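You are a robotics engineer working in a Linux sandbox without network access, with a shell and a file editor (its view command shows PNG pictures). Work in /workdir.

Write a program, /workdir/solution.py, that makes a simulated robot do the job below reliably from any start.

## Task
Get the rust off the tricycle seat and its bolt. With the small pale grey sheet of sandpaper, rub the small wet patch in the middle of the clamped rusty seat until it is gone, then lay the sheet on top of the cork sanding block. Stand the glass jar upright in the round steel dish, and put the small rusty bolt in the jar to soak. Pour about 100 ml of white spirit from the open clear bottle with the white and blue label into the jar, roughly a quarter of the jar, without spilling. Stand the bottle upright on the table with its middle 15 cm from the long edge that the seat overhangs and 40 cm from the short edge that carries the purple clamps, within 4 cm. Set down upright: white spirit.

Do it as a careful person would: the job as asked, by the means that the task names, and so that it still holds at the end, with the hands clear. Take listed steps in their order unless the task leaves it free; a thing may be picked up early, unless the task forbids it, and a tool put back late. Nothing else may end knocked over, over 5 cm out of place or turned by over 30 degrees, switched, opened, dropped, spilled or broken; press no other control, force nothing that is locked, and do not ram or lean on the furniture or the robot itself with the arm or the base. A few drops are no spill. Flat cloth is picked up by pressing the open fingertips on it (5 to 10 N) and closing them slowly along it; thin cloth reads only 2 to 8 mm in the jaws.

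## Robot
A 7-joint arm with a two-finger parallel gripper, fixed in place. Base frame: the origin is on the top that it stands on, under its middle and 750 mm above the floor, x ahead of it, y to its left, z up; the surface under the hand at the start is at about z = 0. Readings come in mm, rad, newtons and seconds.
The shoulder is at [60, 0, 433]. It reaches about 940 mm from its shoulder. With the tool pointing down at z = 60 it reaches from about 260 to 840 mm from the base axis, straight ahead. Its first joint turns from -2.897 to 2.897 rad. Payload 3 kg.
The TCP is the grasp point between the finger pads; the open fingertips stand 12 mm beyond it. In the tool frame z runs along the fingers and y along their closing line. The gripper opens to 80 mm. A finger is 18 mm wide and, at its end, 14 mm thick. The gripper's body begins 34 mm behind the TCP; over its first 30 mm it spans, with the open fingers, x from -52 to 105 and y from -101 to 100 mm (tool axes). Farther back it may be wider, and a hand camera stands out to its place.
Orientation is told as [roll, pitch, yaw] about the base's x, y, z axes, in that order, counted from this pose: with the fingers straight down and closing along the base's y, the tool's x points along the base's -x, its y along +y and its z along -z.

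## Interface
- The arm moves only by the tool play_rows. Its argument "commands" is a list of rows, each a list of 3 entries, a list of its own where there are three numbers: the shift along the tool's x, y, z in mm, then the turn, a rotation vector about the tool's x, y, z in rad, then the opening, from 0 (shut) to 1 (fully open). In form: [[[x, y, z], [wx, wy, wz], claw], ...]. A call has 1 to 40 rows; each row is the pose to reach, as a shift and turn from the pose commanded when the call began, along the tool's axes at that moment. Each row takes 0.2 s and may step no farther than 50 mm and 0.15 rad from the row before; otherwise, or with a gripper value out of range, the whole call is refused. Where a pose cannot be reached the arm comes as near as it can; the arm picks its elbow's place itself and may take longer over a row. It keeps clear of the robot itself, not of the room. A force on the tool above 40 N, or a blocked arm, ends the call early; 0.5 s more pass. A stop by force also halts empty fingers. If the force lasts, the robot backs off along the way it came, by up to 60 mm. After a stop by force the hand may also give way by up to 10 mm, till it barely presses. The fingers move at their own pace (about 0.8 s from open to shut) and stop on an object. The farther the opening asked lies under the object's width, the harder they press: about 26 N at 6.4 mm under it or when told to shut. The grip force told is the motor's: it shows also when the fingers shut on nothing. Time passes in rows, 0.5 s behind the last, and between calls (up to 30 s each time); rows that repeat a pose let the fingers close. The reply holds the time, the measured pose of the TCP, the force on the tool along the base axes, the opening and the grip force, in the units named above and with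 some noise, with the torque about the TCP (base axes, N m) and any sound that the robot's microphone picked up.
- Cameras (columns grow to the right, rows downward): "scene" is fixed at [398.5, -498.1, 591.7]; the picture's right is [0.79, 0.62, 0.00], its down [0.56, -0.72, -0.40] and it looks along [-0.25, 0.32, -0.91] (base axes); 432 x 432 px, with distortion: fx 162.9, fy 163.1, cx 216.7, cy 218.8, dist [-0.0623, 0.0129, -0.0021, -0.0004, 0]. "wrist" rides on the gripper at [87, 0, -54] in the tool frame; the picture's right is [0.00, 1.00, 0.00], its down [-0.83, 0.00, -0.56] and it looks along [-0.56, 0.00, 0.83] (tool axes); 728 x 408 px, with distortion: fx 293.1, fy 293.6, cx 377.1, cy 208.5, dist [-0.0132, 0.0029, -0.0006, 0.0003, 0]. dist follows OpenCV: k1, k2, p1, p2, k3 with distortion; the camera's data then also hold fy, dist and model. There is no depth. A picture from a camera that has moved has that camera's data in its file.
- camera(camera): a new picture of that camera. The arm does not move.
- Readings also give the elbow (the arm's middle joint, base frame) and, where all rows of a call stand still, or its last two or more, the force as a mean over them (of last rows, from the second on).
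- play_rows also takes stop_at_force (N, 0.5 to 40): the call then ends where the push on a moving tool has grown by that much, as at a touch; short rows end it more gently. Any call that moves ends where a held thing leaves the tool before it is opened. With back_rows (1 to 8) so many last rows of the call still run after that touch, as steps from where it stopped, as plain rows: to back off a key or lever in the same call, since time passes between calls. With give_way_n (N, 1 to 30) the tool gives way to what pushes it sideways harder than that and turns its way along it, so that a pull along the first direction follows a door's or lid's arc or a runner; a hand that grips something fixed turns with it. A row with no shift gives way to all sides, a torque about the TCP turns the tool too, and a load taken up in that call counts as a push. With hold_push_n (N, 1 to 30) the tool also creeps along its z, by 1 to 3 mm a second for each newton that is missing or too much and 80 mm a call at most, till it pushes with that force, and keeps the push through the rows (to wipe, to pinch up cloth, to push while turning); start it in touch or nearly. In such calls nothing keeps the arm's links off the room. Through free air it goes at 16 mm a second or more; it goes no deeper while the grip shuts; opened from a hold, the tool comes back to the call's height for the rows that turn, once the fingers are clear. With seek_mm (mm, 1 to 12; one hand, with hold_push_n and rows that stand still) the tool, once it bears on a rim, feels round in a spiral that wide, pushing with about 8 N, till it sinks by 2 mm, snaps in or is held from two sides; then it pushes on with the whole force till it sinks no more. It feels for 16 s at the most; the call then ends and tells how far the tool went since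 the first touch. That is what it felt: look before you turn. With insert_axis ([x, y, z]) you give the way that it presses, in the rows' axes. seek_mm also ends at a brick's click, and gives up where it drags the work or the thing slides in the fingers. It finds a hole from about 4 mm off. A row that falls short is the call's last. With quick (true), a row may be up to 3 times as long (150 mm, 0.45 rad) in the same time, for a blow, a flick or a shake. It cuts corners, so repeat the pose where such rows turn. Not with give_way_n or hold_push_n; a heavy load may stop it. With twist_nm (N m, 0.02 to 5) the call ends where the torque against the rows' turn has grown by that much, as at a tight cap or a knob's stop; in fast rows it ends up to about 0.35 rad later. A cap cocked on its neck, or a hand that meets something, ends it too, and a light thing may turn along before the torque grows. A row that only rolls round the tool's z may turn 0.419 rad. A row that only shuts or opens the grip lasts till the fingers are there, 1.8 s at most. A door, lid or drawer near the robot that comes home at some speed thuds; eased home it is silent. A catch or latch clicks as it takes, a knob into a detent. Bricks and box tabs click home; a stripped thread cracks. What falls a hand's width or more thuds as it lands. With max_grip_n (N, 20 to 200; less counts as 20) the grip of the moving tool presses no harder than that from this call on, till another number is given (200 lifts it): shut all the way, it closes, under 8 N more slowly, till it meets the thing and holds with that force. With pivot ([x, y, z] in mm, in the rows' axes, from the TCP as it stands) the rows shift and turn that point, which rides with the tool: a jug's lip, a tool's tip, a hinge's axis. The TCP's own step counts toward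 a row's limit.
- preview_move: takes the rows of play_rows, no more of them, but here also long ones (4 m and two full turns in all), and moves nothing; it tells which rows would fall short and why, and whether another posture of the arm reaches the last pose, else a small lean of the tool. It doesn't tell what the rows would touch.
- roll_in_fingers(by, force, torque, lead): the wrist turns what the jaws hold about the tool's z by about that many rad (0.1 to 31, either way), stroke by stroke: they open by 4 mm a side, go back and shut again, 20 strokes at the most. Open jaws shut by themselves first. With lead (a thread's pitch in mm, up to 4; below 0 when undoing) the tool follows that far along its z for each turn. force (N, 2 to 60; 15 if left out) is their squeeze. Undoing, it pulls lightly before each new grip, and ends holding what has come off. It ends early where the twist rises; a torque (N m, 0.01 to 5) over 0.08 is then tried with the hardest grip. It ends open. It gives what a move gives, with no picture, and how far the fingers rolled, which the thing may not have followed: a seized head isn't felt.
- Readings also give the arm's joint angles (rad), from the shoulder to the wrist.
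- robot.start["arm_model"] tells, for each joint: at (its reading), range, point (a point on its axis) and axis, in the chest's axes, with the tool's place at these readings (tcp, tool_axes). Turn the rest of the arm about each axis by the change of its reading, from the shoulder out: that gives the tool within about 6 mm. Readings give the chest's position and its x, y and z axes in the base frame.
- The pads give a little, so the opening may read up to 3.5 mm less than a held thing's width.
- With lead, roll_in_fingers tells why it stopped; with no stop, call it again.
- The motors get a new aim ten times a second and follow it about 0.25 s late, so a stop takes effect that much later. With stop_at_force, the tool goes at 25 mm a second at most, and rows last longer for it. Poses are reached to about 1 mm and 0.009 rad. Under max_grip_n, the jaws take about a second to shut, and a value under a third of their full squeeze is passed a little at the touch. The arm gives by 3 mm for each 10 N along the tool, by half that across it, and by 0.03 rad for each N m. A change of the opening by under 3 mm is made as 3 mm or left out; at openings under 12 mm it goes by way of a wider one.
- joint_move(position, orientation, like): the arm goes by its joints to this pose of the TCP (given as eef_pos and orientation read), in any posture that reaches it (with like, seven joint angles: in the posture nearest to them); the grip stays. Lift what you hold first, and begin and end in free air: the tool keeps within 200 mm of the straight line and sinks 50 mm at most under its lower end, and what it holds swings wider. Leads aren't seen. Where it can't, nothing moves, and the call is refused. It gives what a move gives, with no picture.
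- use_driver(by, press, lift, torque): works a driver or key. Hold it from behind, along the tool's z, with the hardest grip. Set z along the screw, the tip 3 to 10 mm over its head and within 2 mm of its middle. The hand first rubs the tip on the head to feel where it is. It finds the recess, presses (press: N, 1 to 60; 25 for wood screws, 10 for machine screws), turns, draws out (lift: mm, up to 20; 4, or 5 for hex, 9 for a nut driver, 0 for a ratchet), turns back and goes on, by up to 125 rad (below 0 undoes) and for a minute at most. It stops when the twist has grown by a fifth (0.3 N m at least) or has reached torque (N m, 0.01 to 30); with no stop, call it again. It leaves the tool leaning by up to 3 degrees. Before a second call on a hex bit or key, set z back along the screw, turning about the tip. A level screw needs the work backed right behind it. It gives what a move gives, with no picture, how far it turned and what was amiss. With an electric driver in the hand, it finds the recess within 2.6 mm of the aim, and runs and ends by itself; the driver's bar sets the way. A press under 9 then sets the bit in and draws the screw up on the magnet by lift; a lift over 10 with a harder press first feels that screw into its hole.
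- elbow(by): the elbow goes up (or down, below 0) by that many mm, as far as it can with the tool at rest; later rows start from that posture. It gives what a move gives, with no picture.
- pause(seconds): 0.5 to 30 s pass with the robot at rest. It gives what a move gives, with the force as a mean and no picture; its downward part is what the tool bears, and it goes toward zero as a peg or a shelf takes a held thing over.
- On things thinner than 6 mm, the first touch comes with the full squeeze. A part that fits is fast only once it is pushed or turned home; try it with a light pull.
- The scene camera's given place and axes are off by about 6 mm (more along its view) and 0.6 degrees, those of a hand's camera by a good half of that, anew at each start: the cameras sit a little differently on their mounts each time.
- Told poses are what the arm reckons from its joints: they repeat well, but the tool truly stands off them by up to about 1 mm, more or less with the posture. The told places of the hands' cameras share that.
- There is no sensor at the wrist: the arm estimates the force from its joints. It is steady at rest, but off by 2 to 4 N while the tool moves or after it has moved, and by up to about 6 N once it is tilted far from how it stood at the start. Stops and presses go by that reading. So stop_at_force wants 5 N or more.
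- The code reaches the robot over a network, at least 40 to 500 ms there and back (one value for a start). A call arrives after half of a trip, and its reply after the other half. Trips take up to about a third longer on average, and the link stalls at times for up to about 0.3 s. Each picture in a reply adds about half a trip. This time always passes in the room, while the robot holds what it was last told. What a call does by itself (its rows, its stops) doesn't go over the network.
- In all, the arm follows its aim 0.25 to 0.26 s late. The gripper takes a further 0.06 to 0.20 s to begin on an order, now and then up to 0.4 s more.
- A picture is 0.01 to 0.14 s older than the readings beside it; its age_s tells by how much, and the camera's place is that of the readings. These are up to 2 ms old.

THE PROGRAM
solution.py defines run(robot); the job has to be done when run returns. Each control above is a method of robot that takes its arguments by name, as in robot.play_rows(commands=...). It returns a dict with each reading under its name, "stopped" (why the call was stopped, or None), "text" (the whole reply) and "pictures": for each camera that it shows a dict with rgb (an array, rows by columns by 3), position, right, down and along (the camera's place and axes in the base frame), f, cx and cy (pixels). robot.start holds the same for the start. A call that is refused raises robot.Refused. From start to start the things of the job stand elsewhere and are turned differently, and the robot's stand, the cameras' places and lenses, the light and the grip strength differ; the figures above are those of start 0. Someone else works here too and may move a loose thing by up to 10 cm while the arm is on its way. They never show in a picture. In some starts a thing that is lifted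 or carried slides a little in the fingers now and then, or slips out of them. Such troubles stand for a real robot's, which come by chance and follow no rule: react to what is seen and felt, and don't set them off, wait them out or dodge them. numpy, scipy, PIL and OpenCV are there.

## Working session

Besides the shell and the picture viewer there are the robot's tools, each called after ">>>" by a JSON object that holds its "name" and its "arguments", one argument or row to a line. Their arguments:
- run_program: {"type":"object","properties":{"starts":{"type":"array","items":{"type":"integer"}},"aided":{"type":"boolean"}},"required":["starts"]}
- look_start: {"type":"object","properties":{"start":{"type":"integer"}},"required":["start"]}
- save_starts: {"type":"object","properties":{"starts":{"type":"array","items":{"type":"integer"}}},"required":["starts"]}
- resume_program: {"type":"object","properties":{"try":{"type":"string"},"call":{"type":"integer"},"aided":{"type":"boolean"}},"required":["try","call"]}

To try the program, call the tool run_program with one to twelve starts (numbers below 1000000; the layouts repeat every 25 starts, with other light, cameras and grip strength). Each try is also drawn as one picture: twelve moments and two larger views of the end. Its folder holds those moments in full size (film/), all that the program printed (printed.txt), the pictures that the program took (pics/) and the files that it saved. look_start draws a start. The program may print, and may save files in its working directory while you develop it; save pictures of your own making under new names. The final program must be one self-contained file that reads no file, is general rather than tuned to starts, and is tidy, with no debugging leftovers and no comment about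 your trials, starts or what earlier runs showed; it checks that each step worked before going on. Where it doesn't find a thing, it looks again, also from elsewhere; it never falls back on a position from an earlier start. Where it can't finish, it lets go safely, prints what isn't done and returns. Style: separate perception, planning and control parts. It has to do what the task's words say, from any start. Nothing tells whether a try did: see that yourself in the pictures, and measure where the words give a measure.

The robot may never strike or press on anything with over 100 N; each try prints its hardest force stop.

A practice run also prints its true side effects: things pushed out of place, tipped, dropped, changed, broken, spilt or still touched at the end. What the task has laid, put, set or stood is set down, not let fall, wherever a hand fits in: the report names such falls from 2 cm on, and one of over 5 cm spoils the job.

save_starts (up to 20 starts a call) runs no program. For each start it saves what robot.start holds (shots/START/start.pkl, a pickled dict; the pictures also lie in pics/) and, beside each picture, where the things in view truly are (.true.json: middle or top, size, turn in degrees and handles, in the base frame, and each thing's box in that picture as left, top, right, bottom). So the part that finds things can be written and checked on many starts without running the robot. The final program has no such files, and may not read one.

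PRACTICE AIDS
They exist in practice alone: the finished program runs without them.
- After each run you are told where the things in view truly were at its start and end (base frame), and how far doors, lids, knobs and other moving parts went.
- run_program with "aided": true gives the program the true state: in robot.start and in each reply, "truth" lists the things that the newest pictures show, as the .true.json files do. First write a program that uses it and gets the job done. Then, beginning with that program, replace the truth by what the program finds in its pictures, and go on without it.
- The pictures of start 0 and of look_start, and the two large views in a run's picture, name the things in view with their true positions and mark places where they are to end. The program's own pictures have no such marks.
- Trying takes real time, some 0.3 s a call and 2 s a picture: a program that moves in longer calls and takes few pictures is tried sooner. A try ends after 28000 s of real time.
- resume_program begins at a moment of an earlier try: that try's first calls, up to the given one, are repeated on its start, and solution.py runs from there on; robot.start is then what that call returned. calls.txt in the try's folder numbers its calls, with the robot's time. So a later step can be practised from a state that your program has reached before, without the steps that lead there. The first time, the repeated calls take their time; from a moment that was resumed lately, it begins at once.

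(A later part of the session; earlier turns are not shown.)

```bash
cd /workdir && cat runs/032_start18/calls.txt | head -150; cat runs/032_start18/printed.txt | tail -30
```

```text
1 2.3 s play_rows
2 2.5 s camera
3 4.6 s play_rows
4 4.7 s camera
5 6.8 s play_rows
6 7.0 s camera
7 9.1 s play_rows
8 9.2 s camera
9 11.3 s play_rows
10 11.4 s camera
11 13.5 s play_rows
12 13.6 s camera
13 15.7 s play_rows
14 15.9 s camera
15 17.9 s play_rows
16 18.1 s camera
17 29.8 s play_rows
18 30.0 s camera
19 31.3 s play_rows
20 31.4 s camera
21 36.0 s play_rows
22 36.1 s camera
23 37.5 s play_rows
24 37.6 s camera
25 42.1 s play_rows
26 42.3 s camera
27 43.6 s play_rows
28 43.7 s camera
29 76.2 s play_rows
30 76.4 s camera
31 77.9 s play_rows
32 78.0 s camera
33 83.1 s play_rows
34 87.8 s play_rows
35 87.9 s camera
36 89.2 s play_rows
37 89.3 s camera
38 92.7 s play_rows
39 92.8 s camera
40 94.1 s play_rows
41 94.3 s camera
42 125.6 s play_rows
43 129.9 s joint_move
44 132.1 s play_rows
45 132.2 s camera
46 135.1 s play_rows
47 138.6 s joint_move
48 140.8 s play_rows
49 141.0 s camera
50 142.4 s play_rows
51 152.2 s play_rows
52 152.3 s camera
53 161.1 s play_rows
54 163.9 s play_rows
55 172.6 s play_rows
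56 174.6 s play_rows
57 177.8 s play_rows
58 179.0 s play_rows
59 181.9 s play_rows
60 184.5 s play_rows
61 193.1 s play_rows
62 194.7 s play_rows
63 196.6 s play_rows
64 199.3 s play_rows
65 201.9 s play_rows
66 210.1 s play_rows
67 218.3 s play_rows
68 219.9 s play_rows
69 228.1 s play_rows
70 228.2 s camera
71 235.6 s play_rows
72 235.7 s camera
73 238.8 s play_rows
74 242.4 s play_rows
75 256.2 s play_rows
76 257.4 s play_rows
77 259.1 s play_rows
78 259.2 s camera
79 271.5 s play_rows
80 291.9 s play_rows
81 292.0 s camera
82 293.7 s play_rows
83 295.8 s play_rows
84 303.1 s play_rows
85 304.5 s play_rows
86 308.1 s play_rows
87 308.2 s camera
88 311.7 s play_rows
89 311.8 s camera
90 315.2 s play_rows
91 315.4 s camera
92 318.7 s play_rows
93 318.9 s camera
94 322.4 s play_rows
95 322.5 s camera
96 327.7 s play_rows
97 329.0 s play_rows
98 330.0 s play_rows
99 330.9 s play_rows
100 337.3 s play_rows
101 337.4 s camera
102 340.7 s play_rows
103 340.8 s camera
104 345.2 s play_rows
105 345.3 s camera
106 348.8 s play_rows
107 348.9 s camera
108 356.3 s play_rows
109 356.4 s camera
110 360.7 s play_rows
111 360.9 s camera
112 370.2 s play_rows
113 370.4 s camera
114 376.2 s play_rows
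115 376.4 s camera
116 379.0 s play_rows
117 381.4 s joint_move
118 383.2 s play_rows
119 383.3 s camera
120 386.5 s play_rows
121 386.6 s camera
122 390.2 s play_rows
123 397.7 s joint_move
124 399.5 s play_rows
125 399.6 s camera
126 402.0 s play_rows
127 406.3 s joint_move
128 408.1 s play_rows
129 408.3 s camera
130 412.7 s play_rows
131 412.9 s camera
132 415.0 s play_rows
133 416.4 s play_rows
134 417.2 s play_rows
135 422.7 s play_rows
136 422.8 s camera
137 425.3 s play_rows
138 427.6 s joint_move
139 429.4 s play_rows
140 429.5 s camera
141 434.6 s play_rows
142 434.8 s camera
143 438.2 s play_rows
144 438.3 s camera
145 444.4 s play_rows
146 444.5 s camera
147 448.8 s play_rows
148 448.9 s camera
149 451.5 s play_rows
150 454.7 s joint_move
Trouble: a move was stopped: stopped in row 20: the held thing left the tool; the commanded pose is now the measured one
Trouble: the jar is not to be seen
Trouble: the jar is not to be seen
Trouble: the jar is not to be seen
Not done: standing the jar in the dish; putting the bolt in the jar; pouring the white spirit into the jar; standing the bottle at its place
```

```bash
cd /workdir && cat src/a_head.py src/b_things.py src/g_scene.py src/k_kin.py
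```

```text
import itertools
import warnings
from dataclasses import dataclass, field, replace
from functools import cached_property

import cv2
import numpy as np
from scipy import ndimage
from scipy.optimize import brentq, least_squares
from scipy.spatial.transform import Rotation

UP = np.array([0.0, 0.0, 1.0])
TOOL_DOWN = np.diag([-1.0, 1.0, -1.0])
DEG = np.pi / 180


class Trouble(Exception):
    """A step did not work."""


class NoWay(Trouble):
    """The arm cannot get there."""


def unit(v):
    v = np.asarray(v, float)
    return v / np.linalg.norm(v, axis=-1, keepdims=True)


def rotvec(matrix):
    return Rotation.from_matrix(matrix).as_rotvec()


def heading(angle):
    return np.stack([np.cos(angle), np.sin(angle), np.zeros_like(angle)], -1)


def bearing(v):
    v = np.asarray(v, float)
    return np.arctan2(v[..., 1], v[..., 0])


def wrap(angle):
    return (angle + np.pi) % (2 * np.pi) - np.pi


def at_height(point, z):
    return np.array([point[0], point[1], z], float)


def apart(a, b):
    """Horizontal distance."""
    return float(np.hypot(a[0] - b[0], a[1] - b[1]))


def around(count):
    return np.arange(count) * 2 * np.pi / count


def pose(place, yaw, lean=0.0, roll=0.0):
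    """A tool pose: the fingers lean from straight down toward yaw, and are rolled about themselves."""
    return np.array([*place, yaw, lean, roll], float)


def axes_of(poses):
    angles = np.asarray(poses, float)[..., 3:]
    flat = angles.reshape(-1, 3) * [1, -1, 1] + [0, np.pi, 0]
    return Rotation.from_euler("ZYZ", flat).as_matrix().reshape(*angles.shape, 3)


def shifted(tool_pose, shift):
    return tool_pose + np.r_[shift, 0, 0, 0]


def raised(tool_pose, height):
    return shifted(tool_pose, UP * height)
GOAL_FROM_LONG_EDGE, GOAL_FROM_SHORT_EDGE, GOAL_TOLERANCE = 150.0, 400.0, 30.0
POUR_VOLUME = 100.0

TIP, FINGER_HALF_WIDTH, FULL_OPENING = 12.0, 9.0, 80.0
SHEET_SIZE = (85.0, 38.0)
BLOCK_SIZE = (110.0, 62.0, 30.0)
SEAT_TOP, SEAT_AREA, PATCH_RADIUS, CLAMP_TOP = 16.0, 36000.0, 18.0, 58.0
DISH_RADIUS, DISH_HEIGHT, DISH_FLOOR = 75.0, 42.0, 14.0
JAR_RADIUS, JAR_NECK, JAR_HEIGHT = 43.0, 38.5, 100.0
JAR_RIM = [(100.0, 35.5), (100.0, 38.0)]
JAR_BANDS = [(19.0, 42.5), (44.0, 42.5), (78.0, 41.5)]
BOLT_HEIGHT = 29.0
BOTTLE_FLOOR, BOTTLE_WALL = 3.0, 1.5
LABEL_FOOT, LABEL_TOP, RING_HEIGHT, RING_RADIUS = 24.0, 141.0, 221.0, 17.5
BOTTLE_RADIUS, BOTTLE_NECK, BOTTLE_HEIGHT = 38.0, 14.0, 243.0
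BOTTLE_PROFILE = np.array([(0, 35), (6, 37.7), (156, 37.7), (162, 36.4), (170, 33), (200, 18.3), (210, 14.5), (243, 14)])
PLATE_CORNERS = np.array([(-195.0, -122.0, 70.0), (150.0, 216.0, 100.0)])
MOUNT_PLAY = np.array([3.0, 3.0, 3.0, 0.006, 0.006, 0.006])


def corner_distance(a, b):
    """Distance from the region where both signed distances are negative."""
    return np.hypot(np.maximum(a, 0), np.maximum(b, 0)) + np.minimum(np.maximum(a, b), 0)


@dataclass
class Solid:
    """An upright cylinder, ring or rounded box to keep clear of."""
    place: np.ndarray
    radius: float
    top: float
    half: tuple = (0.0, 0.0)
    yaw: float = 0.0
    wall: float = np.inf

    def distance(self, points):
        x, y = points[..., 0] - self.place[0], points[..., 1] - self.place[1]
        cos, sin = np.cos(self.yaw), np.sin(self.yaw)
        side = corner_distance(np.abs(x * cos + y * sin) - self.half[0],
                               np.abs(y * cos - x * sin) - self.half[1]) - self.radius
        return corner_distance(np.maximum(side, -side - self.wall), points[..., 2] - self.top)


STAND_PLATE = Solid(np.array([-22.0, 48.0]), 0.0, 100.0, (173.0, 171.0))
STAND_MAST = Solid(np.array([-160.0, 180.0]), 35.0, 2000.0)
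ARM_TRUNK = Solid(np.array([60.0, 0.0]), 85.0, 500.0)
class Scene:
    """What is known of the bench: it is built from survey views and kept up to date from near views."""

    FINDERS = {"bottle": (find_bottle, 0.42), "dish": (find_dish, 0.52), "jar": (find_jar, 0.39),
               "block": (find_block, 0.72), "sheet": (find_sheet, 0.62), "bolt": (find_bolt, 0.44)}
    NEAR = 170.0

    def __init__(self):
        self.mount = np.zeros(6)
        self.views, self.pairs, self.reliefs = [], [], []
        self.things, self.unsure = {}, set()
        self.middle = self.clamps = self.corner = self.seat = self.clutter = None

    def add(self, views):
        """Takes in survey views; each makes a stereo pair with the next."""
        self.views += views
        self.pairs += zip(views, views[1:])

    def sketch(self, start):
        """Sets the middle of the area that the clamps and the large things take."""
        overhead = Overhead(self.views, Grid(start, 680, 4.0))
        clamps, score = find_clamps(overhead)
        places = [clamps if score > 0.4 else start, start]
        for name in ("dish", "bottle"):
            finder, enough = self.FINDERS[name]
            thing, score = finder(overhead)
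            places += [thing.place] * (score > 0.8 * enough)
        self.middle = at_height((np.min(places, 0) + np.max(places, 0)) / 2, 0)

    def build(self):
        """Makes out everything anew from all survey views; tells whether the corner and the seat are found."""
        self.mount = find_mount(self.views, Grid(self.middle, 350, 1.5))
        for view in self.views:
            view.correct(self.mount)
        self.reliefs = [Relief(*pair) for pair in self.pairs]
        self.clamps, clamps_score = find_clamps(Overhead(self.views, Grid(self.middle, 600, 5.0)))
        overhead = Overhead(self.views, Grid(self.clamps, 520, 3.0), self.reliefs)
        self.corner, corner_score = find_corner(overhead, self.clamps)
        seat, seat_score = find_seat(overhead, self.clamps)
        self.seat = Solid(seat, 85.0, SEAT_TOP)
        self.things, self.unsure, self.clutter = {}, set(), None
        overhead = Overhead(self.views, Grid(self.middle, 500, 2.5), self.reliefs)
        for name, (finder, enough) in self.FINDERS.items():
            if name == "sheet":
                self.clutter = Clutter(self.reliefs, self.middle, self.corner, [STAND_PLATE, *self.things.values()])
            overhead.allowed = self.room_for(name, overhead.grid.at(0))
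            self.things[name], score = finder(overhead)
            if score < enough:
                self.unsure.add(name)
        return clamps_score > 0.4 and corner_score > 0.2 and 0.8 < seat_score < 1.6

    def obstacles(self, *but):
        solids = {"seat": self.seat, "clutter": self.clutter, **self.things}
        return [solid for name, solid in solids.items() if name not in but]

    def room_for(self, name, points):
        """Where on the bench the middle of a thing can lie."""
        room = (self.corner.inside(points) > 5) & (STAND_PLATE.distance(points) > 0) & (self.seat.distance(points) > 0)
        if self.clutter is not None:
            room &= self.clutter.distance(points + UP * Clutter.IGNORED) > -1
        for other, thing in self.things.items():
            if other != name and other not in self.unsure and {name, other} != {"jar", "dish"}:
                room &= replace(thing, wall=np.inf).distance(points) > 0
        return room

    def supports(self, name):
        """The heights on which a thing may rest, each with what it then rests on."""
        rests = {"jar": [(DISH_FLOOR, self.things["dish"])],
                 "sheet": [(BLOCK_SIZE[2], self.things["block"]), (SEAT_TOP, self.seat)]}
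        return [(0.0, None)] + rests.get(name, [])

    def look_for(self, name, view, near):
        """Finds a thing in a near view, round a place, and keeps it; returns None if it is not there."""
        finder, enough = self.FINDERS[name]
        overhead = Overhead([view], Grid(near, self.NEAR, 1.25))
        ground, fits = overhead.grid.at(0), []
        for foot, support in self.supports(name):
            if support is None:
                overhead.allowed = self.room_for(name, ground)
                if name == "jar":
                    overhead.allowed &= np.linalg.norm(ground - self.things["dish"].place, axis=2) > DISH_RADIUS
                fits.append(finder(overhead))
            else:
                overhead.allowed = replace(support, wall=np.inf).distance(ground) < 0
                fits += [finder(overhead, foot)] if overhead.allowed.any() else []
        thing, score = max(fits, key=lambda fit: fit[1])
        if score < enough:
            return None
        self.things[name] = thing
        self.unsure.discard(name)
        return thing

    def expect(self, name, foot):
        """Notes a thing as resting on a point, till it is seen."""
        thing = self.things[name]
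        self.things[name] = replace(thing, place=foot, top=thing.top + foot[2] - thing.place[2])

    def lose(self, name, near):
        self.expect(name, at_height(near, 0))
        self.unsure.add(name)

    def places_to_search(self, name):
        """Where a thing was last seen, and then places all over the open bench, the nearest first."""
        last = self.things[name].place
        spots = Grid(self.middle, 400, 200).at(0).reshape(-1, 3)
        spots = spots[(self.corner.inside(spots) > -20) & (self.clutter.distance(spots + UP * Clutter.IGNORED) > -1)
                      & (STAND_PLATE.distance(spots * [1, 1, 0]) > -50)]
        return [last, last, *sorted(spots, key=lambda spot: apart(spot, last))]

    def free_spot(self, near, radius, within, *but):
        """A place close to another where a round thing has room on the bench."""
        spots = Grid(near, within, within / 5).at(0).reshape(-1, 3)
        spots = spots[np.linalg.norm(spots[:, :2] - near[:2], axis=1) <= within + 1e-6]
        solids = [replace(thing, wall=np.inf) for name, thing in self.things.items() if name not in but]
        gaps = [solid.distance(spots) for solid in solids + [self.seat, STAND_PLATE]]
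        gaps += [self.clutter.distance(spots + UP * Clutter.IGNORED), self.corner.inside(spots)]
        room = np.minimum(np.min(gaps, 0), radius + 20)
        return spots[np.argmax(room - 0.1 * np.linalg.norm(spots[:, :2] - near[:2], axis=1))]

    @property
    def bottle_goal(self):
        return self.corner.spot(GOAL_FROM_LONG_EDGE, GOAL_FROM_SHORT_EDGE)
class Kinematics:
    """Forward and inverse kinematics of the arm, for many postures at once."""

    STRAIGHT_ELBOW = 0.47

    def __init__(self, start):
        model = start["arm_model"]
        chest = np.array(start["chest axes"], float)
        origin = np.array(start["chest position"], float)
        self.home = np.array(model["at"], float)
        self.low, self.high = np.array(model["range"], float).T
        self.points = origin + np.array(model["point"]) @ chest
        self.axes = unit(np.array(model["axis"]) @ chest)
        self.tcp = origin + np.array(model["tcp"]) @ chest
        self.tool = Rotation.from_matrix((np.array(model["tool_axes"]) @ chest).T).as_matrix()
        self.shoulder = self.points[0]
        self.cross = np.array([np.cross(np.eye(3), a) for a in self.axes])

    def forward(self, q):
        """Returns TCP, tool axes, and each joint's point and axis."""
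        q = np.atleast_2d(q) - self.home
        count = len(q)
        rot, shift = np.tile(np.eye(3), (count, 1, 1)), np.zeros((count, 3))
        points, axes = np.empty((count, 7, 3)), np.empty((count, 7, 3))
        for j, cross in enumerate(self.cross):
            points[:, j] = rot @ self.points[j] + shift
            axes[:, j] = rot @ self.axes[j]
            angle = q[:, j, None, None]
            rot = rot @ (np.eye(3) + np.sin(angle) * cross + (1 - np.cos(angle)) * (cross @ cross))
            shift = points[:, j] - rot @ self.points[j]
        return rot @ self.tcp + shift, rot @ self.tool, points, axes

    def solve(self, q, place, axes, rounds=25, margin=0.0):
        """Damped least squares from postures q to the poses; returns postures and misses in mm."""
        q = np.array(np.atleast_2d(q), float)
        lever = 300.0
        for step in range(rounds + 1):
            tcp, tool, points, joint_axes = self.forward(q)
            error = np.hstack([(place - tcp) / lever, rotvec(axes @ tool.transpose(0, 2, 1))])
            miss = lever * np.linalg.norm(error, axis=1)
            if step == rounds or miss.max() < 0.05:
                return q, miss
            jac = np.concatenate([np.cross(joint_axes, tcp[:, None] - points) / lever, joint_axes], 2)
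            for _ in range(2):
                gram = jac.transpose(0, 2, 1) @ jac + 1e-3 * np.eye(6)
                change = (jac @ np.linalg.solve(gram, error[..., None]))[..., 0]
                blocked = (((q <= self.low + margin) & (change < 0))
                           | ((q >= self.high - margin) & (change > 0)))
                if not blocked.any():
                    break
                jac = jac * ~blocked[..., None]
            change /= np.maximum(1, np.abs(change).max(1, keepdims=True) / 0.5)
            q = np.clip(q + change, self.low + margin, self.high - margin)

    def ease(self, q):
        """1 or more where no joint is near its end and elbow and wrist are bent; 0 where that is lost."""
        slack = np.minimum(q - self.low, self.high - q).min(-1)
        return np.min([slack / 0.3, 0.1 + (q[:, 3] - self.STRAIGHT_ELBOW) / 0.5, 0.1 + q[:, 5] / 0.45], 0)

    def postures(self, poses):
        """Several postures for each pose; returns the poses' indices and the postures."""
        seeds = np.array([(swing, 0.3, -swing, 1.9, twist, 1.2, roll) for swing in (-0.6, 0.0, 0.6)
                          for twist in (-1.6, 0.0, 1.6) for roll in (-2.3, 0.6)])
        indices = np.repeat(np.arange(len(poses)), len(seeds))
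        q = np.tile(seeds, (len(poses), 1))
        q[:, 0] += bearing(poses[indices, :3] - self.shoulder)
        q, miss = self.solve(q, poses[indices, :3], axes_of(poses[indices]), 30, 0.25)
        kept = []
        for k in np.flatnonzero(miss < 1):
            if all(indices[j] != indices[k] or np.abs(q[j] - q[k]).max() > 0.3 for j in kept[-len(seeds):]):
                kept.append(k)
        return indices[kept], q[kept]
```

```bash
cd /workdir && cat src/p_plan.py src/r_arm.py
```

```text
def finger_spheres(opening):
    """The two fingers, as (x, y, z, radius) in tool axes."""
    return np.array([(0, side * (opening / 2 + y), z, radius) for side in (-1, 1)
                     for y, z, radius in ((7, 3, 10), (11, -13, 11), (20, -26, 11))], float)


@dataclass
class Stage:
    """Alternative routes for one piece of work, with what is carried and what is in the way."""
    routes: np.ndarray
    solids: list
    costs: np.ndarray = 0.0
    load: np.ndarray = field(default_factory=lambda: finger_spheres(FULL_OPENING))
    heights: tuple = (0.0, 200.0, 350.0)
    margin: float = 25.0
    may_jump: bool = True
    touched: list = field(default_factory=list)
    release: int = -1
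    load_after: np.ndarray = None

    @property
    def on_the_way(self):
        """Things that a route may touch are kept clear of on the way to it."""
        return replace(self, solids=self.solids + self.touched)


@dataclass
class Plan:
    """A chosen route and the way to it: by the transit's waypoints, or by the joints to entry."""
    index: int
    route: np.ndarray
    posture: np.ndarray
    mark: float = 0.0
    transit: np.ndarray = None
    entry: np.ndarray = None
    before: "Plan" = None


def hand_spheres():
    """The gripper, its camera and the arm's last link, as (x, y, z, radius) in tool axes."""
    body = [(x * side, y, z, 0) for x, z in ((24, -34), (30, -70), (30, -105))
            for side in (-1, 1) for y in np.linspace(-101, 101, 9)]
    camera = [(x, y, z, 0) for x in (60, 110) for y in (-18, 18) for z in (-50, -85)]
    box = [(-52, y, z, 0) for y in (-20, 20) for z in (-50, -85)]
    link = [(0, 0, -130, 48), (0, 0, -170, 50), (0, -60, -132, 32), (0, 0, -225, 55)]
    return np.array(body + camera + box + link, float)


class Planner:
    """Chooses routes and postures that keep the arm in reach, off its joint ends and off the room."""

    HAND = hand_spheres()
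    LEAST_CLEARANCE = 3.0
    JUMP_HEIGHT = 360.0
    HIGH_REACH = (320.0, 720.0)
    BEAM = 12
    GOOD_MARK = 1.1

    def __init__(self, kinematics):
        self.kin = kinematics

    def clearance(self, q, stage):
        tcp, tool, points, axes = self.kin.forward(q)
        spheres = np.vstack([self.HAND, stage.load])
        wrist = points[:, 4, None] + np.array([-40.0, 0, 40.0])[:, None] * axes[:, 5, None]
        share = np.linspace(0, 0.8, 5)[:, None]
        forearm = points[:, 3, None] * (1 - share) + points[:, 4, None] * share
        centres = np.concatenate([tcp[:, None] + spheres[:, :3] @ tool.transpose(0, 2, 1), wrist, forearm], 1)
        radii = np.r_[spheres[:, 3], [55.0] * 3, [75.0] * 5]
        distance = centres[..., 2].copy()
        distance[:, len(self.HAND):len(spheres)] = np.inf
        for solid in [*stage.solids, STAND_PLATE, STAND_MAST]:
            distance = np.minimum(distance, solid.distance(centres))
        distance[:, :-5] = np.minimum(distance[:, :-5], ARM_TRUNK.distance(centres[:, :-5]))
        load = slice(len(self.HAND), len(spheres))
        to_forearm = np.linalg.norm(centres[:, load, None] - forearm[:, None], axis=3).min(2) - radii[-1]
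        distance[:, load] = np.minimum(distance[:, load], to_forearm)
        return (distance - radii).min(1)

    def rate(self, q, stage):
        """A mark of up to 1 for each posture; at 0 or below it cannot be used."""
        room = (self.clearance(q, stage) - self.LEAST_CLEARANCE) / stage.margin
        return np.minimum(np.minimum(room, self.kin.ease(q)), 1)

    def trace(self, q, routes, stage, usable=True):
        """Follows the routes from postures q; returns the last postures and a mark for each route."""
        q, least, total, count = q.copy(), np.ones(len(q)) * usable, np.ones(len(q)), np.ones(len(q))
        for leg in range(routes.shape[1] - 1):
            first, change = routes[:, leg], routes[:, leg + 1] - routes[:, leg]
            steps = np.ceil(np.maximum(np.linalg.norm(change[:, :3], axis=1) / 25,
                                       np.abs(change[:, 3:]).max(1) / 0.15))
            for step in range(1, int(steps.max()) + 1):
                live = np.flatnonzero((least > 0) & (steps >= step))
                if len(live):
                    here = first[live] + change[live] * step / steps[live, None]
                    q[live], miss = self.kin.solve(q[live], here[:, :3], axes_of(here), 3)
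                    marks = np.where(miss < 3, self.rate(q[live], stage), -1)
                    least[live] = np.minimum(least[live], marks)
                    total[live] += marks
                    count[live] += 1
        return q, np.where(least > 0, least + 0.5 * total / count, -1)

    def work_through(self, q, transits, routes, stage):
        """Traces the transits and then the routes, with the load left behind where it is released."""
        parts = [(transits, stage.on_the_way), (routes, stage)]
        if stage.load_after is not None:
            parts[1:] = [(routes[:, :stage.release + 1], stage),
                         (routes[:, stage.release:], replace(stage, load=stage.load_after))]
        marks = np.full(len(q), np.inf)
        for waypoints, part in parts:
            q, new_marks = self.trace(q, waypoints, part, marks > 0)
            marks = np.minimum(marks, new_marks)
        return q, marks

    def swing(self, first, last, height, long_way):
        """Waypoints from pose to pose: up to a height, round the shoulder, and down."""
        hub = self.kin.shoulder[:2]
        ends = np.array([first, last])
        angles = bearing(ends[:, :2] - hub)
        twist = wrap(ends[1, 3] - ends[0, 3] - angles[1] + angles[0])
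        ends[1, 3] = ends[0, 3] + angles[1] - angles[0] + twist - long_way * np.copysign(2 * np.pi, twist)
        way = np.linspace(ends[0], ends[1], 6)
        radii = np.linspace(*np.linalg.norm(ends[:, :2] - hub, axis=1), 6)
        if height > ends[:, 2].min():
            radii = np.clip(radii, *self.HIGH_REACH)
        way[:, :2] = hub + radii[:, None] * heading(np.linspace(*angles, 6))[:, :2]
        way[:, 2] = np.maximum(way[:, 2], height)
        return np.vstack([ends[0], way, ends[1]])

    def by_rows(self, plans, stage):
        """All ways to go on from the end of one of the plans through a route of the stage."""
        options = []
        for plan, index, long_way in itertools.product(plans, range(len(stage.routes)), (0, 1)):
            first, last = plan.route[-1], stage.routes[index][0]
            for height in {max(height, min(first[2], last[2])) for height in stage.heights}:
                transit = self.swing(first, last, height, long_way)
                if abs(transit[-1, 3] - transit[0, 3]) < 1.7 * np.pi:
                    route = stage.routes[index] + (transit[-1] - last)
                    options.append(Plan(index, route, plan.posture, plan.mark, transit, before=plan))
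        q, marks = self.work_through(*map(np.array, zip(*[(plan.posture, plan.transit, plan.route)
                                                          for plan in options])), stage)
        for plan, posture, mark in zip(options, q, marks):
            change = np.abs(np.diff(plan.transit, axis=0))
            plan.posture = posture
            plan.mark += mark - change[:, :3].sum() / 8000 - change[:, 3:].sum() / 60
        return [plan for plan, mark in zip(options, marks) if mark > 0]

    def aloft(self, poses):
        """The poses, moved to where the arm is free to change its posture."""
        poses = poses.copy()
        outward = poses[..., :2] - self.kin.shoulder[:2]
        radius = np.linalg.norm(outward, axis=-1, keepdims=True)
        poses[..., :2] += outward * (np.clip(radius, *self.HIGH_REACH) / radius - 1)
        poses[..., 2] = np.maximum(poses[..., 2], self.JUMP_HEIGHT)
        return poses

    def by_joints(self, start, stage):
        """All ways to rise, change posture high above the bench, and go down through a route."""
        here = start.route[-1]
        top = self.aloft(here)
        upright = np.r_[top[:4], 0.0, top[5]]
        rises = np.array([[here, via, end] for end in (top, upright) for via in (
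            np.r_[here[:2], top[2:]], here, np.r_[top[:2], here[2:]], np.r_[end[:2], here[2] + 40, end[3:]])])
        q, marks = self.trace(np.tile(start.posture, (len(rises), 1)), rises, stage.on_the_way)
        best = np.argmax(marks - 0.02 * np.arange(len(rises)))
        rise, risen = rises[best], q[best]
        if marks[best] <= 0:
            return []
        routes = np.concatenate([stage.routes[:, :1], stage.routes], 1)
        routes[:, 0] = self.aloft(routes[:, 0])
        indices, entries = self.kin.postures(routes[:, 0])
        if not len(indices):
            return []
        q, marks = self.work_through(entries, routes[indices, :2], stage.routes[indices], stage)
        for share in np.linspace(0.1, 0.9, 9):
            marks[self.clearance(risen + share * (entries - risen), stage.on_the_way) < 20] = -1
        effort = 0.25 + np.abs(entries - risen).sum(1) / 60
        return [Plan(index, routes[index], q[k], start.mark + marks[k] - effort[k], rise, entries[k], start)
                for k, index in enumerate(indices) if marks[k] > 0]

    def search(self, start, stages):
        """How many of the stages can be done one after another, and the best plan for the last of them."""
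        beam = [start]
        for depth, stage in enumerate(stages):
            plans = self.by_rows(beam, stage)
            if stage.may_jump:
                plans += [plan for before in beam[:2] for plan in self.by_joints(before, stage)]
            if not plans:
                return depth, beam[0]
            costs = np.broadcast_to(stage.costs, len(stage.routes))
            for plan in plans:
                plan.mark -= costs[plan.index]
            beam = []
            for plan in sorted(plans, key=lambda plan: -plan.mark):
                if len(beam) < self.BEAM and all(np.abs(plan.posture - kept.posture).max() > 0.25 for kept in beam):
                    beam.append(plan)
        return len(stages), beam[0]

    def choose(self, here, q, ways):
        """Of several ways, each a list of stages, the index of the best and the plan for its first stage."""
        start = Plan(-1, here[None], q)
        results = []
        for stages in ways:
            to_beat = self.GOOD_MARK * len(stages) - np.min(stages[0].costs)
            if any(depth == len(stages) and plan.mark > to_beat for depth, plan in results):
                break
            results.append(self.search(start, stages))
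        way = max(range(len(results)), key=lambda k: (results[k][0], results[k][1].mark))
        depth, plan = results[way]
        if depth == 0:
            raise NoWay("there is no clear way for the arm")
        while plan.before is not start:
            plan = plan.before
        return way, plan
class Arm:
    """Drives the robot through poses and keeps its newest readings."""

    def __init__(self, robot):
        self.robot = robot
        self.reading = robot.start
        self.angles = np.array([robot.start["orientation"][2], 0.0, 0.0])
        self.opening = FULL_OPENING

    @property
    def place(self):
        return np.array(self.reading["eef_pos"], float)

    @property
    def axes(self):
        return Rotation.from_euler("xyz", self.reading["orientation"]).as_matrix() @ TOOL_DOWN

    @property
    def pose(self):
        return np.r_[self.place, self.angles]

    @property
    def joints(self):
        return np.array(self.reading["joint angles"], float)

    @property
    def width(self):
        return self.reading["gripper_width"]

    def rows(self, poses, openings=None, **options):
        """One row for each pose. Returns why the call was stopped, or None."""
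        poses = np.atleast_2d(poses)
        openings = np.broadcast_to(self.opening if openings is None else openings, len(poses))
        place, axes = self.place, self.axes
        commands = [[(axes.T @ (row[:3] - place)).tolist(), rotvec(axes.T @ turned).tolist(),
                     float(opening / FULL_OPENING)]
                    for row, turned, opening in zip(poses, axes_of(poses), openings)]
        self.reading = self.robot.play_rows(commands=commands, **options)
        self.opening = openings[-1]
        passed = np.vstack([np.r_[place, self.angles], poses])[::-1]
        self.angles = passed[np.linalg.norm(rotvec(self.axes.T @ axes_of(passed)), axis=1).argmin(), 3:]
        return self.reading["stopped"]

    def follow(self, waypoints, step=40.0, turn=0.12, **options):
        """Goes through the waypoints by at most step mm and turn rad a row, starting and ending softly."""
        path = np.vstack([self.pose, waypoints])
        change = np.diff(path, axis=0)
        time = np.r_[0, np.cumsum(np.maximum(np.linalg.norm(change[:, :3], axis=1) / step,
                                             np.abs(change[:, 3:]).sum(1) / turn) + 1e-6)]
        count = int(np.ceil(time[-1])) + 1
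        paces = np.r_[0.5, np.ones(count - 2), 0.5]
        moments = np.cumsum(paces) / paces.sum() * time[-1]
        poses = np.array([np.interp(moments, time, column) for column in path.T]).T
        for part in np.array_split(poses, (count + 39) // 40):
            stopped = self.rows(part, **options)
            if stopped:
                return stopped
            if np.linalg.norm(self.place - part[-1, :3]) > 12 and "hold_push_n" not in options:
                return "the arm fell short"
        return None

    def move(self, *waypoints, **pace):
        stopped = self.follow(np.vstack(waypoints), **pace)
        if stopped:
            raise Trouble(f"a move was stopped: {stopped}")

    def jump(self, tool_pose, posture):
        with warnings.catch_warnings(action="ignore"):
            orientation = Rotation.from_matrix(axes_of(tool_pose) @ TOOL_DOWN).as_euler("xyz")
        self.reading = self.robot.joint_move(position=tool_pose[:3].tolist(), orientation=orientation.tolist(),
                                             like=posture.tolist())
        self.angles = tool_pose[3:]

    def enter(self, plan, **pace):
        """Brings the tool to the first pose of the plan's route."""
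        self.move(plan.transit, **pace)
        if plan.entry is not None:
            self.jump(plan.route[0], plan.entry)
            plan.route = plan.route[1:]
            self.move(plan.route[0], **pace)

    def feel(self, tool_pose, step=3.0, force=6.0):
        """Goes gently toward a pose; returns how far from it something was met, or None."""
        for _ in range(2):
            if not self.follow(tool_pose, step, stop_at_force=force):
                return None
            short = float(np.linalg.norm(self.place - tool_pose[:3]))
            if short < 14:
                break
        return short

    def touch(self, down, early=25.0):
        """Comes down till what is held, or the fingers, rest on something about at a pose."""
        short = self.feel(raised(down, -8), force=5.0)
        if short is None or short > early + 8:
            raise Trouble("the hand did not come to rest where it should")

    def press(self, poses, force, openings=None):
        """Rows under a steady push straight down."""
        stopped = self.rows(poses, openings, hold_push_n=force, insert_axis=(self.axes.T @ -UP).tolist())
        if stopped:
            raise Trouble(f"pressing was stopped: {stopped}")

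    def grip(self, opening):
        self.rows(self.pose, opening)

    def pause(self, seconds):
        self.reading = self.robot.pause(seconds=seconds)

    def picture(self):
        return self.robot.camera(camera="wrist")["pictures"]["wrist"]
```

```bash
cd /workdir && cat src/q_routes.py src/s_scout.py
```

```text
CAMERA_PLACE, CAMERA_PITCH = np.array([87.0, 0.0, -54.0]), 34.2 * DEG


def outward(place):
    return float(bearing(place[:2] - ARM_TRUNK.place))


def within_reach(place, nearest=350.0, farthest=680.0):
    radius = np.clip(apart(place, ARM_TRUNK.place), nearest, farthest)
    return at_height(ARM_TRUNK.place, place[2]) + heading(outward(place)) * radius


def panorama(place):
    """Ways to turn the upright hand about itself, high over a place."""
    place = within_reach(at_height(place, 420))
    arcs = [np.array([pose(place, outward(place) + turn * DEG) for turn in range(first, last + 1, 40)])
            for first, last in ((-100, 180), (-80, 160), (-40, 120))]
    return [[Stage(np.array([arc, arc[::-1]]), [], np.full(2, 0.5 * k), heights=(0,))] for k, arc in enumerate(arcs)]


def stereo_look(target, yaw, heights, solids):
    """Ways to two poses side by side that look at a target from above, about along a yaw."""
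    routes, costs = [], []
    for (rank, height), turn in itertools.product(enumerate(heights), np.array([0, -30, 30]) * DEG):
        place = within_reach(at_height(target - heading(yaw + turn) * height / 2, height))
        middle = pose(place, bearing(target - place))
        step = axes_of(middle)[:, 1] * height * 0.075
        routes.append([shifted(middle, -step), shifted(middle, step)])
        costs.append(0.3 * rank + abs(turn))
    return [[Stage(np.array(routes), solids, np.array(costs), heights=(0, 400))]]


def near_look(target, distance, elevations, solids, load, used=()):
    """Ways to a pose with the target in the middle of the picture, best from a new side with nothing in between."""
    ways = []
    for rank, elevation in enumerate(np.array(elevations) * DEG):
        routes, costs = [], []
        for yaw in around(12):
            sight = distance * (UP * np.sin(elevation) - heading(yaw) * np.cos(elevation))
            angles = pose(np.zeros(3), yaw, np.pi / 2 - elevation - CAMERA_PITCH)
            routes.append([shifted(angles, target + sight - axes_of(angles) @ CAMERA_PLACE)])
            line = target + np.linspace(0.15, 1, 12)[:, None] * sight
            gap = min(solid.distance(line).min() for solid in [*solids, STAND_PLATE] if solid.distance(target) > 1)
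            costs.append(0.3 * rank + np.clip(1 - gap / 35, 0, 1.5) + sum(abs(wrap(yaw - old)) < 1 for old in used))
        ways.append([Stage(np.array(routes), solids, np.array(costs), load)])
    return ways


class Hold:
    """A way to hold a thing. Its routes go by a pose with a good view and a near one to that of the grasp."""

    NAME, OPENING, RELEASE_OPENING, WIDTHS = None, FULL_OPENING, FULL_OPENING, (0.0, 0.0)
    RISE, LIFT, LOWERING = 25.0, 50.0, 30.0
    CARRY = dict(margin=15)
    PACE = {}

    def __init__(self, lean=0.0):
        self.lean = lean

    @property
    def cost(self):
        return abs(self.lean)

    @property
    def spheres(self):
        return finger_spheres(self.WIDTHS[1])

    def at(self, foot, yaw):
        """The tool's pose while the thing rests on the point foot."""
        raise NotImplementedError

    def with_point_on(self, point, spot, yaw):
        angles = pose(np.zeros(3), yaw, self.lean)
        return shifted(angles, spot - axes_of(angles) @ point)

    def yaws(self, thing):
        return around(24)

    def way_in(self, grasp):
        near = raised(grasp, self.RISE)
        return [shifted(near, -75 * axes_of(grasp)[:, 2]), near]

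    def way_down(self, down):
        return self.way_in(raised(down, self.LOWERING - self.RISE))

    def take(self, thing, solids):
        grasps = [self.at(thing.place, yaw) for yaw in self.yaws(thing)]
        routes = [[*self.way_in(grasp), grasp, raised(grasp, self.LIFT)] for grasp in grasps]
        return Stage(np.array(routes), solids, self.cost, finger_spheres(self.OPENING), margin=15, touched=[thing])

    def put(self, foot, solids, yaws=around(24), costs=0.0, touched=()):
        downs = [self.at(foot, yaw) for yaw in yaws]
        routes = [[*self.way_down(down), down, *self.way_in(down)[::-1]] for down in downs]
        return Stage(np.array(routes), solids, costs, self.spheres, touched=list(touched), release=2,
                     load_after=finger_spheres(self.RELEASE_OPENING), **self.CARRY)


class SheetHold(Hold):
    """The sheet pinched into a fold; the fingers lean about their closing line, askew to the sheet's length."""

    NAME, WIDTHS = "sheet", (1.0, 9.0)
    LIFT, LOWERING, STROKE = 60.0, 35.0, 54.0

    def __init__(self, lean=0.0, skew=0.0):
        super().__init__(lean)
        self.skew = skew
        self.OPENING = self.RELEASE_OPENING = 50.0 if abs(skew) < 20 * DEG else 36.0

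    @classmethod
    def all(cls):
        holds = [cls(lean * DEG, skew * DEG) for lean in (0, 20, -20, -35, -50) for skew in (0, -25, 25, -45, 45)]
        return sorted(holds, key=lambda hold: hold.cost)

    @property
    def cost(self):
        return abs(self.lean) + 1.5 * abs(self.skew)

    def at(self, foot, yaw):
        return self.with_point_on(np.array([FINGER_HALF_WIDTH * np.sign(self.lean), 0, TIP]), foot, yaw)

    def yaws(self, thing):
        return thing.yaw + self.skew + np.array([-1, 1]) * np.pi / 2

    def wipe(self, patch, solids):
        """Down on the patch, and from there along the fold to either side."""
        routes = []
        for yaw in outward(patch) + around(12):
            touch, stroke = self.at(patch, yaw), heading(yaw) * self.STROKE
            routes.append([raised(touch, 60), touch, shifted(touch, stroke), shifted(touch, -stroke),
                           raised(shifted(touch, -stroke), 60)])
        return Stage(np.array(routes), solids, load=self.spheres, margin=10)

    def lay(self, block, solids):
        turns = np.array([0, -20, 20, -40, 40]) * DEG
        return self.put(at_height(block.place, block.top), solids, (self.yaws(block) + turns[:, None]).ravel(),
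                        2 * np.repeat(np.abs(turns), 2), [block])


class JarHold(Hold):
    """The jar held by the wall of its neck, to one side of the fingers."""

    NAME, OPENING, RELEASE_OPENING, WIDTHS = "jar", 36.0, 30.0, (2.0, 12.0)
    RISE, LIFT, LOWERING = 30.0, 25.0, DISH_HEIGHT + 8
    CARRY = dict(heights=(0, 220, 360), margin=8, may_jump=False)
    PACE = dict(step=25, turn=0.1)
    GRIP_RADIUS, GRIP_HEIGHT = 36.5, 96.0

    def __init__(self, lean, side):
        super().__init__(lean)
        self.side = side

    @classmethod
    def all(cls):
        return [cls(lean * DEG, side) for lean in (0, -25, 25, -40) for side in (1, -1)]

    @property
    def spheres(self):
        tool = self.at(np.zeros(3), 0.0)
        ring = np.vstack([heading(around(16)) * JAR_RADIUS + UP * z for z in (0, 35, 70)])
        return np.c_[(ring - tool[:3]) @ axes_of(tool), np.zeros(len(ring))]

    def at(self, foot, yaw):
        wall = foot + heading(yaw + self.side * np.pi / 2) * self.GRIP_RADIUS
        return pose(wall + UP * self.GRIP_HEIGHT, yaw, self.lean)

    def way_down(self, down):
        return [raised(down, self.LOWERING + 20), raised(down, self.LOWERING)]

    def stand(self, dish, solids):
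        """Into the dish, off its middle only to get away from the robot's own stand."""
        spots = [dish.place + heading(angle) * radius for radius in (0, 6, 12, 16) for angle in around(12)]
        spot = max(spots, key=lambda spot: min(STAND_PLATE.distance(spot), JAR_RADIUS + 20)
                   + 0.3 * min(apart(spot, ARM_TRUNK.place), 260) - 0.2 * apart(spot, dish.place))
        return self.put(at_height(spot, DISH_FLOOR), solids + [dish])


class BoltHold(Hold):
    """The standing bolt held by the top of its shank."""

    NAME, OPENING, RELEASE_OPENING, WIDTHS = "bolt", 30.0, 14.0, (2.0, 12.0)

    @classmethod
    def all(cls):
        return [cls(lean * DEG) for lean in (0, -15, 15, -28, 28, -42, -55)]

    def at(self, foot, yaw):
        return self.with_point_on(np.array([4.0 * np.sign(self.lean), 0, TIP - 6]), foot + UP * BOLT_HEIGHT, yaw)

    def drop(self, jar, solids):
        """As deep into the jar as the gripper's body allows."""
        palm = 34 * np.cos(self.lean) - 24 * np.sin(abs(self.lean))
        foot = at_height(jar.place, jar.top - min(palm - 4, 25) - self.at(np.zeros(3), 0.0)[2])
        routes = [[*self.way_in(raised(down, 45)), down, raised(down, 45), raised(down, 120)]
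                  for down in (self.at(foot, yaw) for yaw in around(12))]
        return Stage(np.array(routes), solids, 2 * self.cost, self.spheres, margin=15, touched=[jar])


class BottleHold(Hold):
    """The bottle in a level grip round its body, with the camera on top."""

    NAME, WIDTHS = "bottle", (55.0, 78.0)
    LIFT, LOWERING = 15.0, 30.0
    CARRY = dict(heights=(135, 230, 360), margin=15, may_jump=False)
    PACE = dict(step=20, turn=0.06)
    APPROACH, OVER_MOUTH = 70.0, BOTTLE_HEIGHT + 42

    def __init__(self, height=100.0):
        super().__init__()
        self.height = height
        self.bottle = BottlePose(np.array([LABEL_TOP - height, 0, 6.0]), np.array([1.0, 0, 0]))

    @classmethod
    def all(cls):
        return [cls(100.0), cls(120.0)]

    @property
    def cost(self):
        return (self.height - 100) / 40

    @property
    def spheres(self):
        heights = np.arange(30.0, BOTTLE_HEIGHT, 20.0)
        body = np.c_[self.bottle.at(heights[:, None]), bottle_radius(heights)]
        foot = self.bottle.wall(np.zeros(12), np.full(12, BOTTLE_RADIUS), around(12), UP)
        return np.vstack([body, np.c_[foot, np.zeros(12)], super().spheres])

    def at(self, foot, yaw):
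        angles = pose(np.zeros(3), yaw, np.pi / 2 + np.arcsin(self.bottle.axis[2]), np.pi)
        return shifted(angles, foot - axes_of(angles) @ self.bottle.at(0))

    def way_in(self, grasp):
        near = shifted(grasp, -heading(grasp[3]) * self.APPROACH)
        return [raised(near, self.OVER_MOUTH - near[2]), near]

    def way_down(self, down):
        return [raised(down, self.LOWERING + 5), raised(down, self.LOWERING)]

    def pour(self, jar, solids):
        paths = [PourPath(self, jar, yaw, side, solids) for yaw in around(36) for side in (1, -1)]
        tipping = np.array([path.at(PourPath.TILTS[::3]) for path in paths])
        costs = [(path.heights[-3] - jar.top - 20) / 50 for path in paths]
        routes = np.concatenate([tipping, tipping[:, -2::-1]], 1)
        return Stage(routes, solids + [jar], costs, self.spheres, (0, 230, 360), 10, False)


class PourPath:
    """Poses that tip the bottle to one side with its lip over the jar, as low as there is room for."""

    TILTS = np.arange(0, 106, 5) * DEG
    LIP_SHORT_OF_MIDDLE = 7.0
    GAP = 13.0

    def __init__(self, hold, jar, yaw, side, solids):
        self.yaw, self.side = yaw, side
        self.lip = hold.bottle.at(BOTTLE_HEIGHT) + [0, side * BOTTLE_NECK, 0]
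        self.aim = at_height(jar.place, 0) - heading(yaw - side * np.pi / 2) * self.LIP_SHORT_OF_MIDDLE
        spheres = np.vstack([Planner.HAND, hold.spheres])
        radii = spheres[:, 3]
        self.heights = np.zeros(len(self.TILTS))
        poses = self.at(self.TILTS)
        centres = poses[:, None, :3] + spheres[:, :3] @ axes_of(poses).transpose(0, 2, 1)
        needed = radii - centres[..., 2]
        for solid in [solid for solid in solids if solid.top <= jar.top] + [jar, STAND_PLATE]:
            beside = np.maximum(solid.distance(centres * [1, 1, 0]) - self.GAP, 0)
            over = solid.top + np.sqrt(np.maximum(radii ** 2 - beside ** 2, 0)) - centres[..., 2]
            needed = np.where(beside <= radii, np.maximum(needed, over), needed)
        lowest = np.maximum.accumulate(needed.max(1)[::-1])[::-1] + self.GAP
        self.heights = np.maximum(lowest, np.interp(self.TILTS, [10 * DEG, 40 * DEG], [lowest[0], 0]))

    def at(self, tilts):
        tilts = np.atleast_1d(tilts)
        poses = np.array([pose(self.aim + UP * np.interp(tilt, self.TILTS, self.heights),
                               self.yaw, np.pi / 2, np.pi + self.side * tilt) for tilt in tilts])
        poses[:, :3] -= axes_of(poses) @ self.lip
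        return poses

    def between(self, first, last):
        return self.at(np.linspace(first, last, int(abs(last - first) / (5 * DEG)) + 2))
class Scout:
    """Moves the hand's camera about till the scene is made out, and brings the hand to things."""

    LOOKS = {"bottle": (130, 270), "dish": (20, 260), "jar": (70, 220), "block": (30, 210), "sheet": (0, 190),
             "bolt": (15, 190)}

    def __init__(self, arm, planner, scene):
        self.arm, self.planner, self.scene = arm, planner, scene
        self.hold = None

    @property
    def load(self):
        return finger_spheres(self.arm.width) if self.hold is None else self.hold.spheres

    def obstacles(self, *but):
        return self.scene.obstacles(*but, self.hold and self.hold.NAME)

    def view(self):
        view = View(self.arm.picture(), self.arm.place, self.arm.axes, self.arm.width)
        view.correct(self.scene.mount)
        return view

    def go(self, ways):
        """Brings the hand to the beginning of the best route; returns the way's index and that route."""
        way, plan = self.planner.choose(self.arm.pose, self.arm.joints, ways)
        self.arm.enter(plan, **(self.hold.PACE if self.hold else {}))
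        return way, plan.route

    def survey_along(self, ways):
        """Adds a view from each pose of a route to the survey, if the arm can get there."""
        try:
            _, route = self.go(ways)
        except NoWay:
            return
        views = [self.view()]
        for tool_pose in route[1:]:
            self.arm.move(tool_pose)
            views.append(self.view())
        self.scene.add(views)

    def survey(self):
        scene = self.scene
        self.survey_along(panorama(self.arm.place))
        scene.sketch(self.arm.place)
        for turn in np.array([-60, 60, 180]) * DEG:
            self.survey_along(stereo_look(scene.middle, outward(scene.middle) + turn, [400], []))
        scene.build()
        targets = [scene.things["dish"].place, scene.things["bottle"].place]
        for turn in np.array([0, 60, -60]) * DEG:
            for target in [*targets, scene.seat.place]:
                yaw = bearing(target - scene.middle) + turn
                self.survey_along(stereo_look(target, yaw, [280, 340, 400], self.obstacles()))
            if scene.build():
                break
        else:
            raise Trouble("the seat and the bench's edges are not to be made out")
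        for name in scene.FINDERS:
            if name in scene.unsure:
                self.locate(name)

    def look_at(self, target, distance, elevations=(56, 42, 28), used=()):
        self.go(near_look(target, distance, elevations, self.obstacles(), self.load, used))
        return self.view()

    def locate(self, name):
        """Looks for a thing from near by: where it was, from another side, and then all over the bench."""
        height, distance = self.LOOKS[name]
        for place in self.scene.places_to_search(name):
            try:
                view = self.look_at(place + UP * height, distance, used=[self.arm.angles[0]])
            except NoWay:
                continue
            if self.scene.look_for(name, view, place):
                return self.scene.things[name]
        raise Trouble(f"the {name} is not to be seen")

    def see(self, name):
        """Finds a thing again: from where the hand is, or else from elsewhere."""
        return self.scene.look_for(name, self.view(), self.scene.things[name].place) or self.locate(name)

    def approach(self, name, ways_to):
        """Goes to where a route to a thing begins, and fits the route to what is seen from there."""
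        if name in self.scene.unsure:
            self.locate(name)
        for _ in range(5):
            planned = self.scene.things[name]
            way, route = self.go(ways_to(planned))
            seen = self.scene.look_for(name, self.view(), planned.place)
            if seen is None:
                self.locate(name)
            elif np.linalg.norm(seen.place - planned.place) < 10 and abs(np.sin(seen.yaw - planned.yaw)) < 0.12:
                return way, shifted(route, seen.place - planned.place)
        raise Trouble(f"the {name} is not where it is looked for")
```

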